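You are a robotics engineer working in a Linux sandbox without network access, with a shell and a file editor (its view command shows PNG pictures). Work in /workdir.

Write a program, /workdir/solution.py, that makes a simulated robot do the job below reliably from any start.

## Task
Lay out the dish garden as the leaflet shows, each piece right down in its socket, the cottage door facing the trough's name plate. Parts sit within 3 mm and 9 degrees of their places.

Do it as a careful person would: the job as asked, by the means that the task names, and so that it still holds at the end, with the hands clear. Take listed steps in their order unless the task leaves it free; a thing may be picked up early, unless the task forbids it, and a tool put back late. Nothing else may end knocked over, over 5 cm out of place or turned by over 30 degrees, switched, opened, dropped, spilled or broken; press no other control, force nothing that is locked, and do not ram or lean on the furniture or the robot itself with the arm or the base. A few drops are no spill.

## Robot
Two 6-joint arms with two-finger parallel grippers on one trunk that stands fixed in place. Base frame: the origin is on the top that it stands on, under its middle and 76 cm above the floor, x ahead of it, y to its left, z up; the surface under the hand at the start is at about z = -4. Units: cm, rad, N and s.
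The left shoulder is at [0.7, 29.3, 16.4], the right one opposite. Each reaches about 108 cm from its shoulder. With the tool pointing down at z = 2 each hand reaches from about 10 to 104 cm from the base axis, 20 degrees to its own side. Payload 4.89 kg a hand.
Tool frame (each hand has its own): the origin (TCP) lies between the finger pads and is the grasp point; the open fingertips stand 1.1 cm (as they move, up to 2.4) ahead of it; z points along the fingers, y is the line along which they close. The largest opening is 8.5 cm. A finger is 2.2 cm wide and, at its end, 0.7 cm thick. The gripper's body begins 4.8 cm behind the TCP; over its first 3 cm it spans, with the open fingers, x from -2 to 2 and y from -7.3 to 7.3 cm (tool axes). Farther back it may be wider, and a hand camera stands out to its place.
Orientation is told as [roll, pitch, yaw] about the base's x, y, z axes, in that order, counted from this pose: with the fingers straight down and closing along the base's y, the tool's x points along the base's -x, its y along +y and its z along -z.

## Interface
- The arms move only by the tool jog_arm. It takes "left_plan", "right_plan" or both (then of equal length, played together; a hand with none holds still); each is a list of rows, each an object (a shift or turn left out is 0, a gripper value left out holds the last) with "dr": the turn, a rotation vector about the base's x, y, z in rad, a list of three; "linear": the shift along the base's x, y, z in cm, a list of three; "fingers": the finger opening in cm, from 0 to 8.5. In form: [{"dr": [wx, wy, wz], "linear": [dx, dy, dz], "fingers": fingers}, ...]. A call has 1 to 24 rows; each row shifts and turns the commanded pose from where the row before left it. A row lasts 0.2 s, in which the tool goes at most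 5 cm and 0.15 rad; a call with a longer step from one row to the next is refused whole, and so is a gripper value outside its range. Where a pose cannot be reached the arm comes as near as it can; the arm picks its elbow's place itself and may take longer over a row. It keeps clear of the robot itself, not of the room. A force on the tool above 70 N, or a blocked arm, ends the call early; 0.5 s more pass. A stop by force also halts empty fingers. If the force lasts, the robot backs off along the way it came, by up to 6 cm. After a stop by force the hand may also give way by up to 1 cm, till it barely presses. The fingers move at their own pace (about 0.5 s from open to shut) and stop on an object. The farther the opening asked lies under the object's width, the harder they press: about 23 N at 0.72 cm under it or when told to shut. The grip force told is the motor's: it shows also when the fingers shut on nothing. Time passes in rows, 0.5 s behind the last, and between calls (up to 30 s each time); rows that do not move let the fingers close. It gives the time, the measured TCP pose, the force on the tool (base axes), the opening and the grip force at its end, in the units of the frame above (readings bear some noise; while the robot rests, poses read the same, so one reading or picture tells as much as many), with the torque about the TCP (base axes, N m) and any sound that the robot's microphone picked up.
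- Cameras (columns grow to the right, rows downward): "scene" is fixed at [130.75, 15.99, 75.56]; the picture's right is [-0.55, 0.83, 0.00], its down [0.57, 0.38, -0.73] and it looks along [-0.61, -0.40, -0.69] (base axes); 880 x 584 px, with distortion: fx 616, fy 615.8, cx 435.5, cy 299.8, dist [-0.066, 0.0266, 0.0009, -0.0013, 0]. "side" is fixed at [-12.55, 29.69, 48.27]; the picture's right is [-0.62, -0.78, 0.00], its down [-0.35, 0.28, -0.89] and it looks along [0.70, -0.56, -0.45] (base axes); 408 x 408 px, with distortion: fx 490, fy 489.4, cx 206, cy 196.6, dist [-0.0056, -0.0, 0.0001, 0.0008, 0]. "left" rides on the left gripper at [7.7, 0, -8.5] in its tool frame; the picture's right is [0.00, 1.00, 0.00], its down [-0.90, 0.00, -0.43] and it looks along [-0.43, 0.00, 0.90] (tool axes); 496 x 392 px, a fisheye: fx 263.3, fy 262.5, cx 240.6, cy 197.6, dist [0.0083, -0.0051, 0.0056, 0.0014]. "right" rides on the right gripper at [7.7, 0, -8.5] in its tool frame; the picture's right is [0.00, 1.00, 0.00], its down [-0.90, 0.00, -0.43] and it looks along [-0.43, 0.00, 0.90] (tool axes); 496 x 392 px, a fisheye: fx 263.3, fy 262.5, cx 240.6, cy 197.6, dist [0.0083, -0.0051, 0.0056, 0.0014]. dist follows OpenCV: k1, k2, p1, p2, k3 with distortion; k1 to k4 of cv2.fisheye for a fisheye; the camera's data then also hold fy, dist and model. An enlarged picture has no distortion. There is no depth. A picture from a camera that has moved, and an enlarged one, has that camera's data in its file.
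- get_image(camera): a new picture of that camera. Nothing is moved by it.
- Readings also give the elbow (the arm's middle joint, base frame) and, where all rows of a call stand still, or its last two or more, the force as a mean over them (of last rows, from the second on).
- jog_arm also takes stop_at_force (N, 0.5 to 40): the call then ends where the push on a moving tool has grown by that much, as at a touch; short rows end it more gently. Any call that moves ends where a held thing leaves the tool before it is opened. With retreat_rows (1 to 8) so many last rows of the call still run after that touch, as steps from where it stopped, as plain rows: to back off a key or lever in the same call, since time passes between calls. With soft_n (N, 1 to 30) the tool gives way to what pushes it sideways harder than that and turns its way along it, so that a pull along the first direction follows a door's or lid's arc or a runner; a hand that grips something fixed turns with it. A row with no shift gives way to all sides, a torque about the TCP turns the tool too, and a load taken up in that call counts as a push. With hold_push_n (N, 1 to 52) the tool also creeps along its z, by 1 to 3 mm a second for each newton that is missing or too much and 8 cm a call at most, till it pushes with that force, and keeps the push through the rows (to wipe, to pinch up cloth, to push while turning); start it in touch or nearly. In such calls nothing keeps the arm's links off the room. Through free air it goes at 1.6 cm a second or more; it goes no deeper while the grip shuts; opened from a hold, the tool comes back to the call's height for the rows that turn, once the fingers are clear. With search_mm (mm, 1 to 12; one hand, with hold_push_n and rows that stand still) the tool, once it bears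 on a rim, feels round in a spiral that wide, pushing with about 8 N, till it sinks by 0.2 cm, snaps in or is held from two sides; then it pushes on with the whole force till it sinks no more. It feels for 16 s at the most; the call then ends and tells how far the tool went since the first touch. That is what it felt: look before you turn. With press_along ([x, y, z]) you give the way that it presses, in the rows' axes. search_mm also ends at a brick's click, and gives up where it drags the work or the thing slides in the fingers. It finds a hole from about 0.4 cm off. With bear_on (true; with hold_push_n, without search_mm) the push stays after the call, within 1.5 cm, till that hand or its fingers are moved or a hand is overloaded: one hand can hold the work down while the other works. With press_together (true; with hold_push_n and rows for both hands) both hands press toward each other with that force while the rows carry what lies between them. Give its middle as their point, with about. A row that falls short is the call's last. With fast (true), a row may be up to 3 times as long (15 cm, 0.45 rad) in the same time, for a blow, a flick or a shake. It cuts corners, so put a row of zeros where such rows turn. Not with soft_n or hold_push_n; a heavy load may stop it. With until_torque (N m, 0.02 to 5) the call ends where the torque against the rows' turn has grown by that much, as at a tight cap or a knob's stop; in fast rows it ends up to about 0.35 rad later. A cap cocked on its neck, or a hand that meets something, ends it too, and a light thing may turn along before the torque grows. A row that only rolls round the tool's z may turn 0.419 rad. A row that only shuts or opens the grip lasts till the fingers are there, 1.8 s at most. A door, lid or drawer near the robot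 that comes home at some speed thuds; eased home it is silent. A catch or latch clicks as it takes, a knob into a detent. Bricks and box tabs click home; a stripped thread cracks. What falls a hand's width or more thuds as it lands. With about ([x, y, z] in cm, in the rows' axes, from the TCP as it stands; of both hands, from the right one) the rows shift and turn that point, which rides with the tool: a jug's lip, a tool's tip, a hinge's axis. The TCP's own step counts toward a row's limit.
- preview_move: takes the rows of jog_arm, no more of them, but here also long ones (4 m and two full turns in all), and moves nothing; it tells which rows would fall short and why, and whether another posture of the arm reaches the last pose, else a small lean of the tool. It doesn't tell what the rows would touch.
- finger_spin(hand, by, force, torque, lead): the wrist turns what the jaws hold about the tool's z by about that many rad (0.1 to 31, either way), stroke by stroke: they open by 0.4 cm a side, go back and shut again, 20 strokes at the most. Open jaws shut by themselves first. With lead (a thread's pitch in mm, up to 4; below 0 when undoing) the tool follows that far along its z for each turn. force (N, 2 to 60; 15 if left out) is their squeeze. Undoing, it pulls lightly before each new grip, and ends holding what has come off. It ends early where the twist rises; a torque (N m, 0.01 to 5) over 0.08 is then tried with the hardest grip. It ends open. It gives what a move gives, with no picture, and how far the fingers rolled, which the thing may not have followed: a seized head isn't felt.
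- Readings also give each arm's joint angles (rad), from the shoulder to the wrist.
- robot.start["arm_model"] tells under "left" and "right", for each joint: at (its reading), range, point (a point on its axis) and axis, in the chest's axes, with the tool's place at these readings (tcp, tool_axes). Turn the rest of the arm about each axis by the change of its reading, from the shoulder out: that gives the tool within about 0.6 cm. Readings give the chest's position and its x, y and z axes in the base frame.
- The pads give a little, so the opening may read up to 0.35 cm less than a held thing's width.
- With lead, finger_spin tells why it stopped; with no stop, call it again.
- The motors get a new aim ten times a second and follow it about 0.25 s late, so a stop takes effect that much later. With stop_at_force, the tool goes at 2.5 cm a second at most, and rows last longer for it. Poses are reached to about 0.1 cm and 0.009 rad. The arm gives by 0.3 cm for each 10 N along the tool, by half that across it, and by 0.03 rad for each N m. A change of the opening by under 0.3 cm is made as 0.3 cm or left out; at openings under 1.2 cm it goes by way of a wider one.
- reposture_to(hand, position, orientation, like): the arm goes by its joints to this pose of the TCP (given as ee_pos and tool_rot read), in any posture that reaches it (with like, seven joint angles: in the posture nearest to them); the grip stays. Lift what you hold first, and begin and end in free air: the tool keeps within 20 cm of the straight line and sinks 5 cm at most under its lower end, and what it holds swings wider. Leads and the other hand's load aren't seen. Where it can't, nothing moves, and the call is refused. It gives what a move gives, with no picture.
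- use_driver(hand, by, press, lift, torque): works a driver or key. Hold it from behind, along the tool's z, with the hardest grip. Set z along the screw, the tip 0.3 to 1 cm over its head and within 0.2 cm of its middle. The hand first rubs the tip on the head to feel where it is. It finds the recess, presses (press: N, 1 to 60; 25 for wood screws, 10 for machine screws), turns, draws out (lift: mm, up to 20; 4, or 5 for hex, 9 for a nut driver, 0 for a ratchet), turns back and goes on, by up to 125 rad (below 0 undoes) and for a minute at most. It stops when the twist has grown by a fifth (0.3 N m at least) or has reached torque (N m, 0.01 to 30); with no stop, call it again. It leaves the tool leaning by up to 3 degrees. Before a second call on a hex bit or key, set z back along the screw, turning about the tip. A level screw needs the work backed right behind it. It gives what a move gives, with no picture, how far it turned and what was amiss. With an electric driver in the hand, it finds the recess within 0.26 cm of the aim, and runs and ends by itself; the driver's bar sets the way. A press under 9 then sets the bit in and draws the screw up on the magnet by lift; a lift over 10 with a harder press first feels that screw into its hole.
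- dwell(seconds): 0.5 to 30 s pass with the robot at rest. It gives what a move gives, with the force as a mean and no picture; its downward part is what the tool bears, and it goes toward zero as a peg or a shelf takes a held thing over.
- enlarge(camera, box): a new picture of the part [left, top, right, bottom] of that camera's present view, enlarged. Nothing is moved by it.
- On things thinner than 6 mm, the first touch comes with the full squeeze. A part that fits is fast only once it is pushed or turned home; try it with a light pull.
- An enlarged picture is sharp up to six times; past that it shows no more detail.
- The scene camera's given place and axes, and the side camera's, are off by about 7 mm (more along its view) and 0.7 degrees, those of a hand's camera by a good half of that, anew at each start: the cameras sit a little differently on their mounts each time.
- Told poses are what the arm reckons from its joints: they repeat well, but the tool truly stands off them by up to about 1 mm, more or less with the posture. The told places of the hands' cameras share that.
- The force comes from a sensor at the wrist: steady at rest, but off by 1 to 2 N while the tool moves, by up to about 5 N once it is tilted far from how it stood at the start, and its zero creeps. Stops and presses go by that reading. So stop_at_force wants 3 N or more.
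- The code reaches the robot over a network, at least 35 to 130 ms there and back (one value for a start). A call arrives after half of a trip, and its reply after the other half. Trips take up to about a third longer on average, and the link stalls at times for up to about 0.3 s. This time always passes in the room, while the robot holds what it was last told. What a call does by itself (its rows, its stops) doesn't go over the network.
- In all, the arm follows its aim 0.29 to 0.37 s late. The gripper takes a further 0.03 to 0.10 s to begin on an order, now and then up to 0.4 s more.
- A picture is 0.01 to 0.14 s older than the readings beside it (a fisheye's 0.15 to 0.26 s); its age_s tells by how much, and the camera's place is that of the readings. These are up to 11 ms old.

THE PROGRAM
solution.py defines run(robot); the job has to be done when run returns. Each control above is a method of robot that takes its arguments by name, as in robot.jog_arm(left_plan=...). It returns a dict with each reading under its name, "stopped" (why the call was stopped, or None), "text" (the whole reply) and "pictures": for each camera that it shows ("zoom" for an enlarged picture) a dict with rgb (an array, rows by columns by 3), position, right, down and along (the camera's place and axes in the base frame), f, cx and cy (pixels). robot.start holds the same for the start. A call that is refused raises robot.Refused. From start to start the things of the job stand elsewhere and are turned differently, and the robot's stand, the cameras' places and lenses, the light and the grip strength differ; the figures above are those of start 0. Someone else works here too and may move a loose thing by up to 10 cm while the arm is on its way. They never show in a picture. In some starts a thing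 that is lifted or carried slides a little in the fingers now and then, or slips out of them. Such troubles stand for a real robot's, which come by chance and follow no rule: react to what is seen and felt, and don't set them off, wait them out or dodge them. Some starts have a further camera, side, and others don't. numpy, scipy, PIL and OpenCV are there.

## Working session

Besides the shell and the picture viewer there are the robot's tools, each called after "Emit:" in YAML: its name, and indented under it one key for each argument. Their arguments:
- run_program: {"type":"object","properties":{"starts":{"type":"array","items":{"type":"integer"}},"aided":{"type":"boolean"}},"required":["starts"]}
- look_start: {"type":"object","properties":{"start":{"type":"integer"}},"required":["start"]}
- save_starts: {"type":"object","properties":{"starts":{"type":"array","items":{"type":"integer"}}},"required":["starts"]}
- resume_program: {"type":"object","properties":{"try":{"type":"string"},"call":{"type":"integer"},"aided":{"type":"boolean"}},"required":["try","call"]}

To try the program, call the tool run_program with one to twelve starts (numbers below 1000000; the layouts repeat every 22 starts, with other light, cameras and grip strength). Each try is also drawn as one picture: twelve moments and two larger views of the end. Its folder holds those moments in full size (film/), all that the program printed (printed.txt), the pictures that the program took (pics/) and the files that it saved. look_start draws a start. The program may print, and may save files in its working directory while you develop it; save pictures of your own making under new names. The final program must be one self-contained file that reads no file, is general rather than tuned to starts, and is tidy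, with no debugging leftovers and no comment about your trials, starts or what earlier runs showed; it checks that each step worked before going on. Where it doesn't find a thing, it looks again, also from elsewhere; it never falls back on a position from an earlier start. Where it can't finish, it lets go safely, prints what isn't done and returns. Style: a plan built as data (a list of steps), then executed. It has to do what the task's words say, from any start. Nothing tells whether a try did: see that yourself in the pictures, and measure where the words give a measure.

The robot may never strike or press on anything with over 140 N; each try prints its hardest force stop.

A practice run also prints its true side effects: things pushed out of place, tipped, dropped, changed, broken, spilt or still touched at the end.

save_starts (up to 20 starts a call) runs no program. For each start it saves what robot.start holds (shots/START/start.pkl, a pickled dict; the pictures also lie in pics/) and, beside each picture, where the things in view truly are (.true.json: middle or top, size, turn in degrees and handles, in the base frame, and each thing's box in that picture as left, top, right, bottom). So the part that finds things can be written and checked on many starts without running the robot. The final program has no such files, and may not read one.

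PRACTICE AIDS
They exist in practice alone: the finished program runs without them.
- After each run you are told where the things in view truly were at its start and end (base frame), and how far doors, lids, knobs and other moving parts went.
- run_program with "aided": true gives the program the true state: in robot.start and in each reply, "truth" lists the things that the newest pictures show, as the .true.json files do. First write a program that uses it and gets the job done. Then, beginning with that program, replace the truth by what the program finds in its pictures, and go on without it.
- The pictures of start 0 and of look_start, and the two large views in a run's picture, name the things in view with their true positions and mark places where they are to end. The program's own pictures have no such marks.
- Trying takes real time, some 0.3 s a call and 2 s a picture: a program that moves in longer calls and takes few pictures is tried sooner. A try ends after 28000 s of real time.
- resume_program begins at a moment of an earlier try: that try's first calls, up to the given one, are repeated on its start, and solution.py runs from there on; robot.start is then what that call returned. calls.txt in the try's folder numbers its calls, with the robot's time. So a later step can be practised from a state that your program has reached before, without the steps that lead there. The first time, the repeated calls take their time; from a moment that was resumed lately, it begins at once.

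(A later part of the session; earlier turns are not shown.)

View /tmp/l510.png

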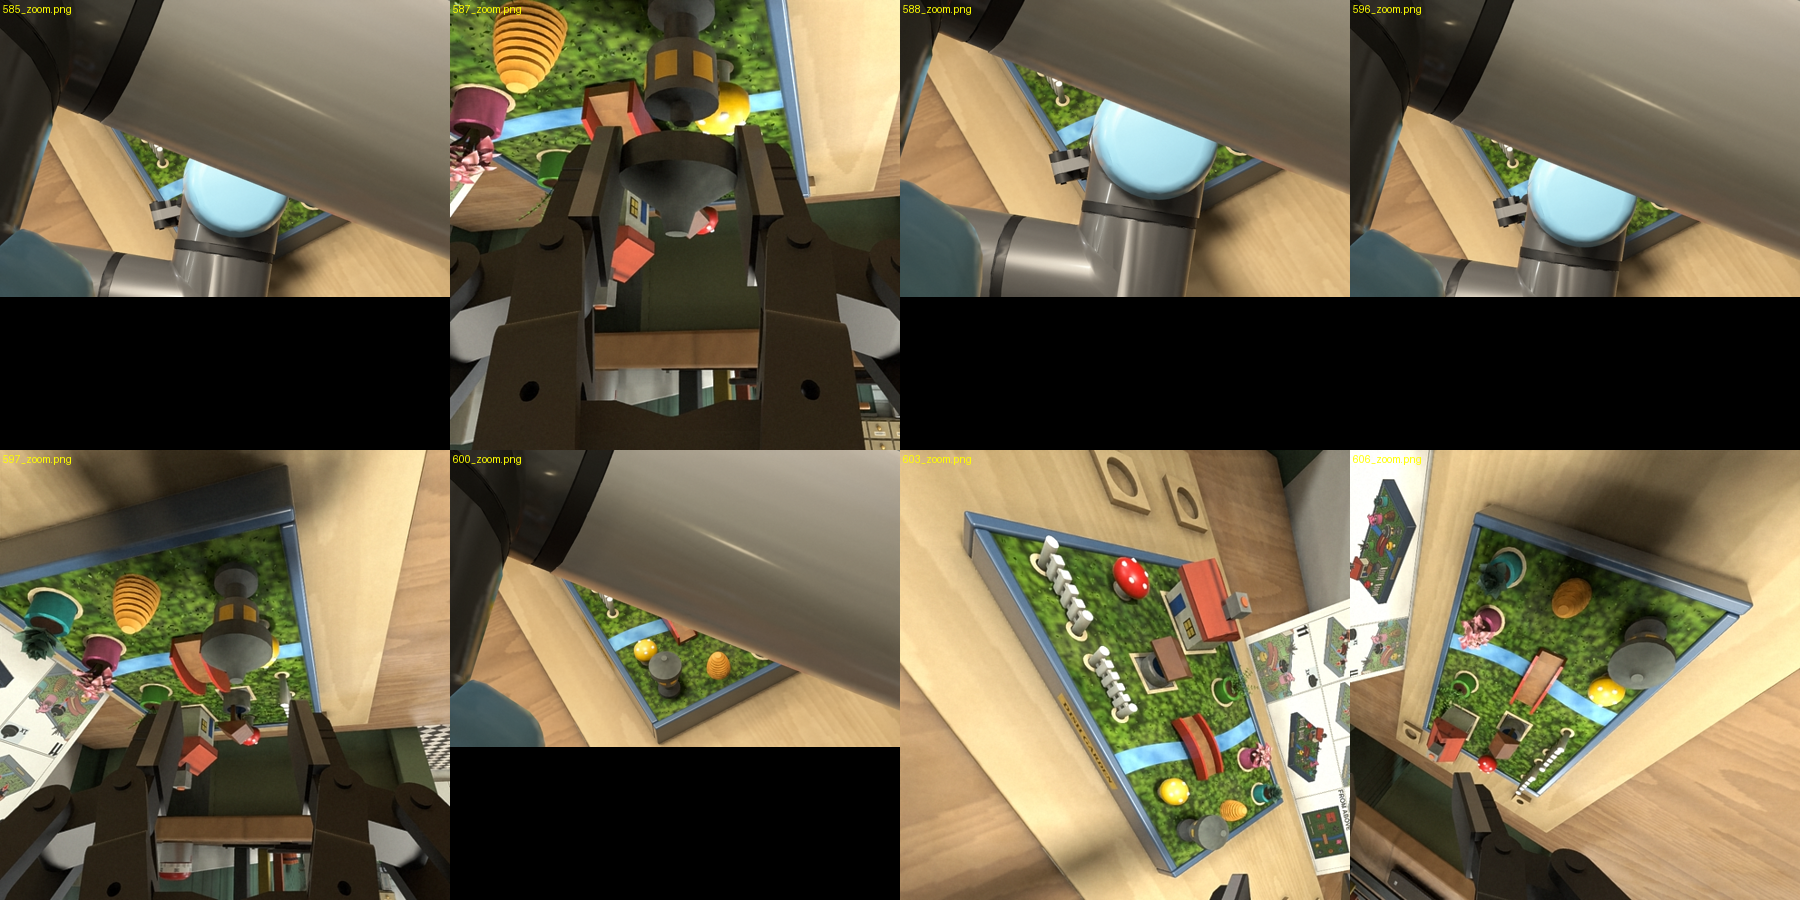

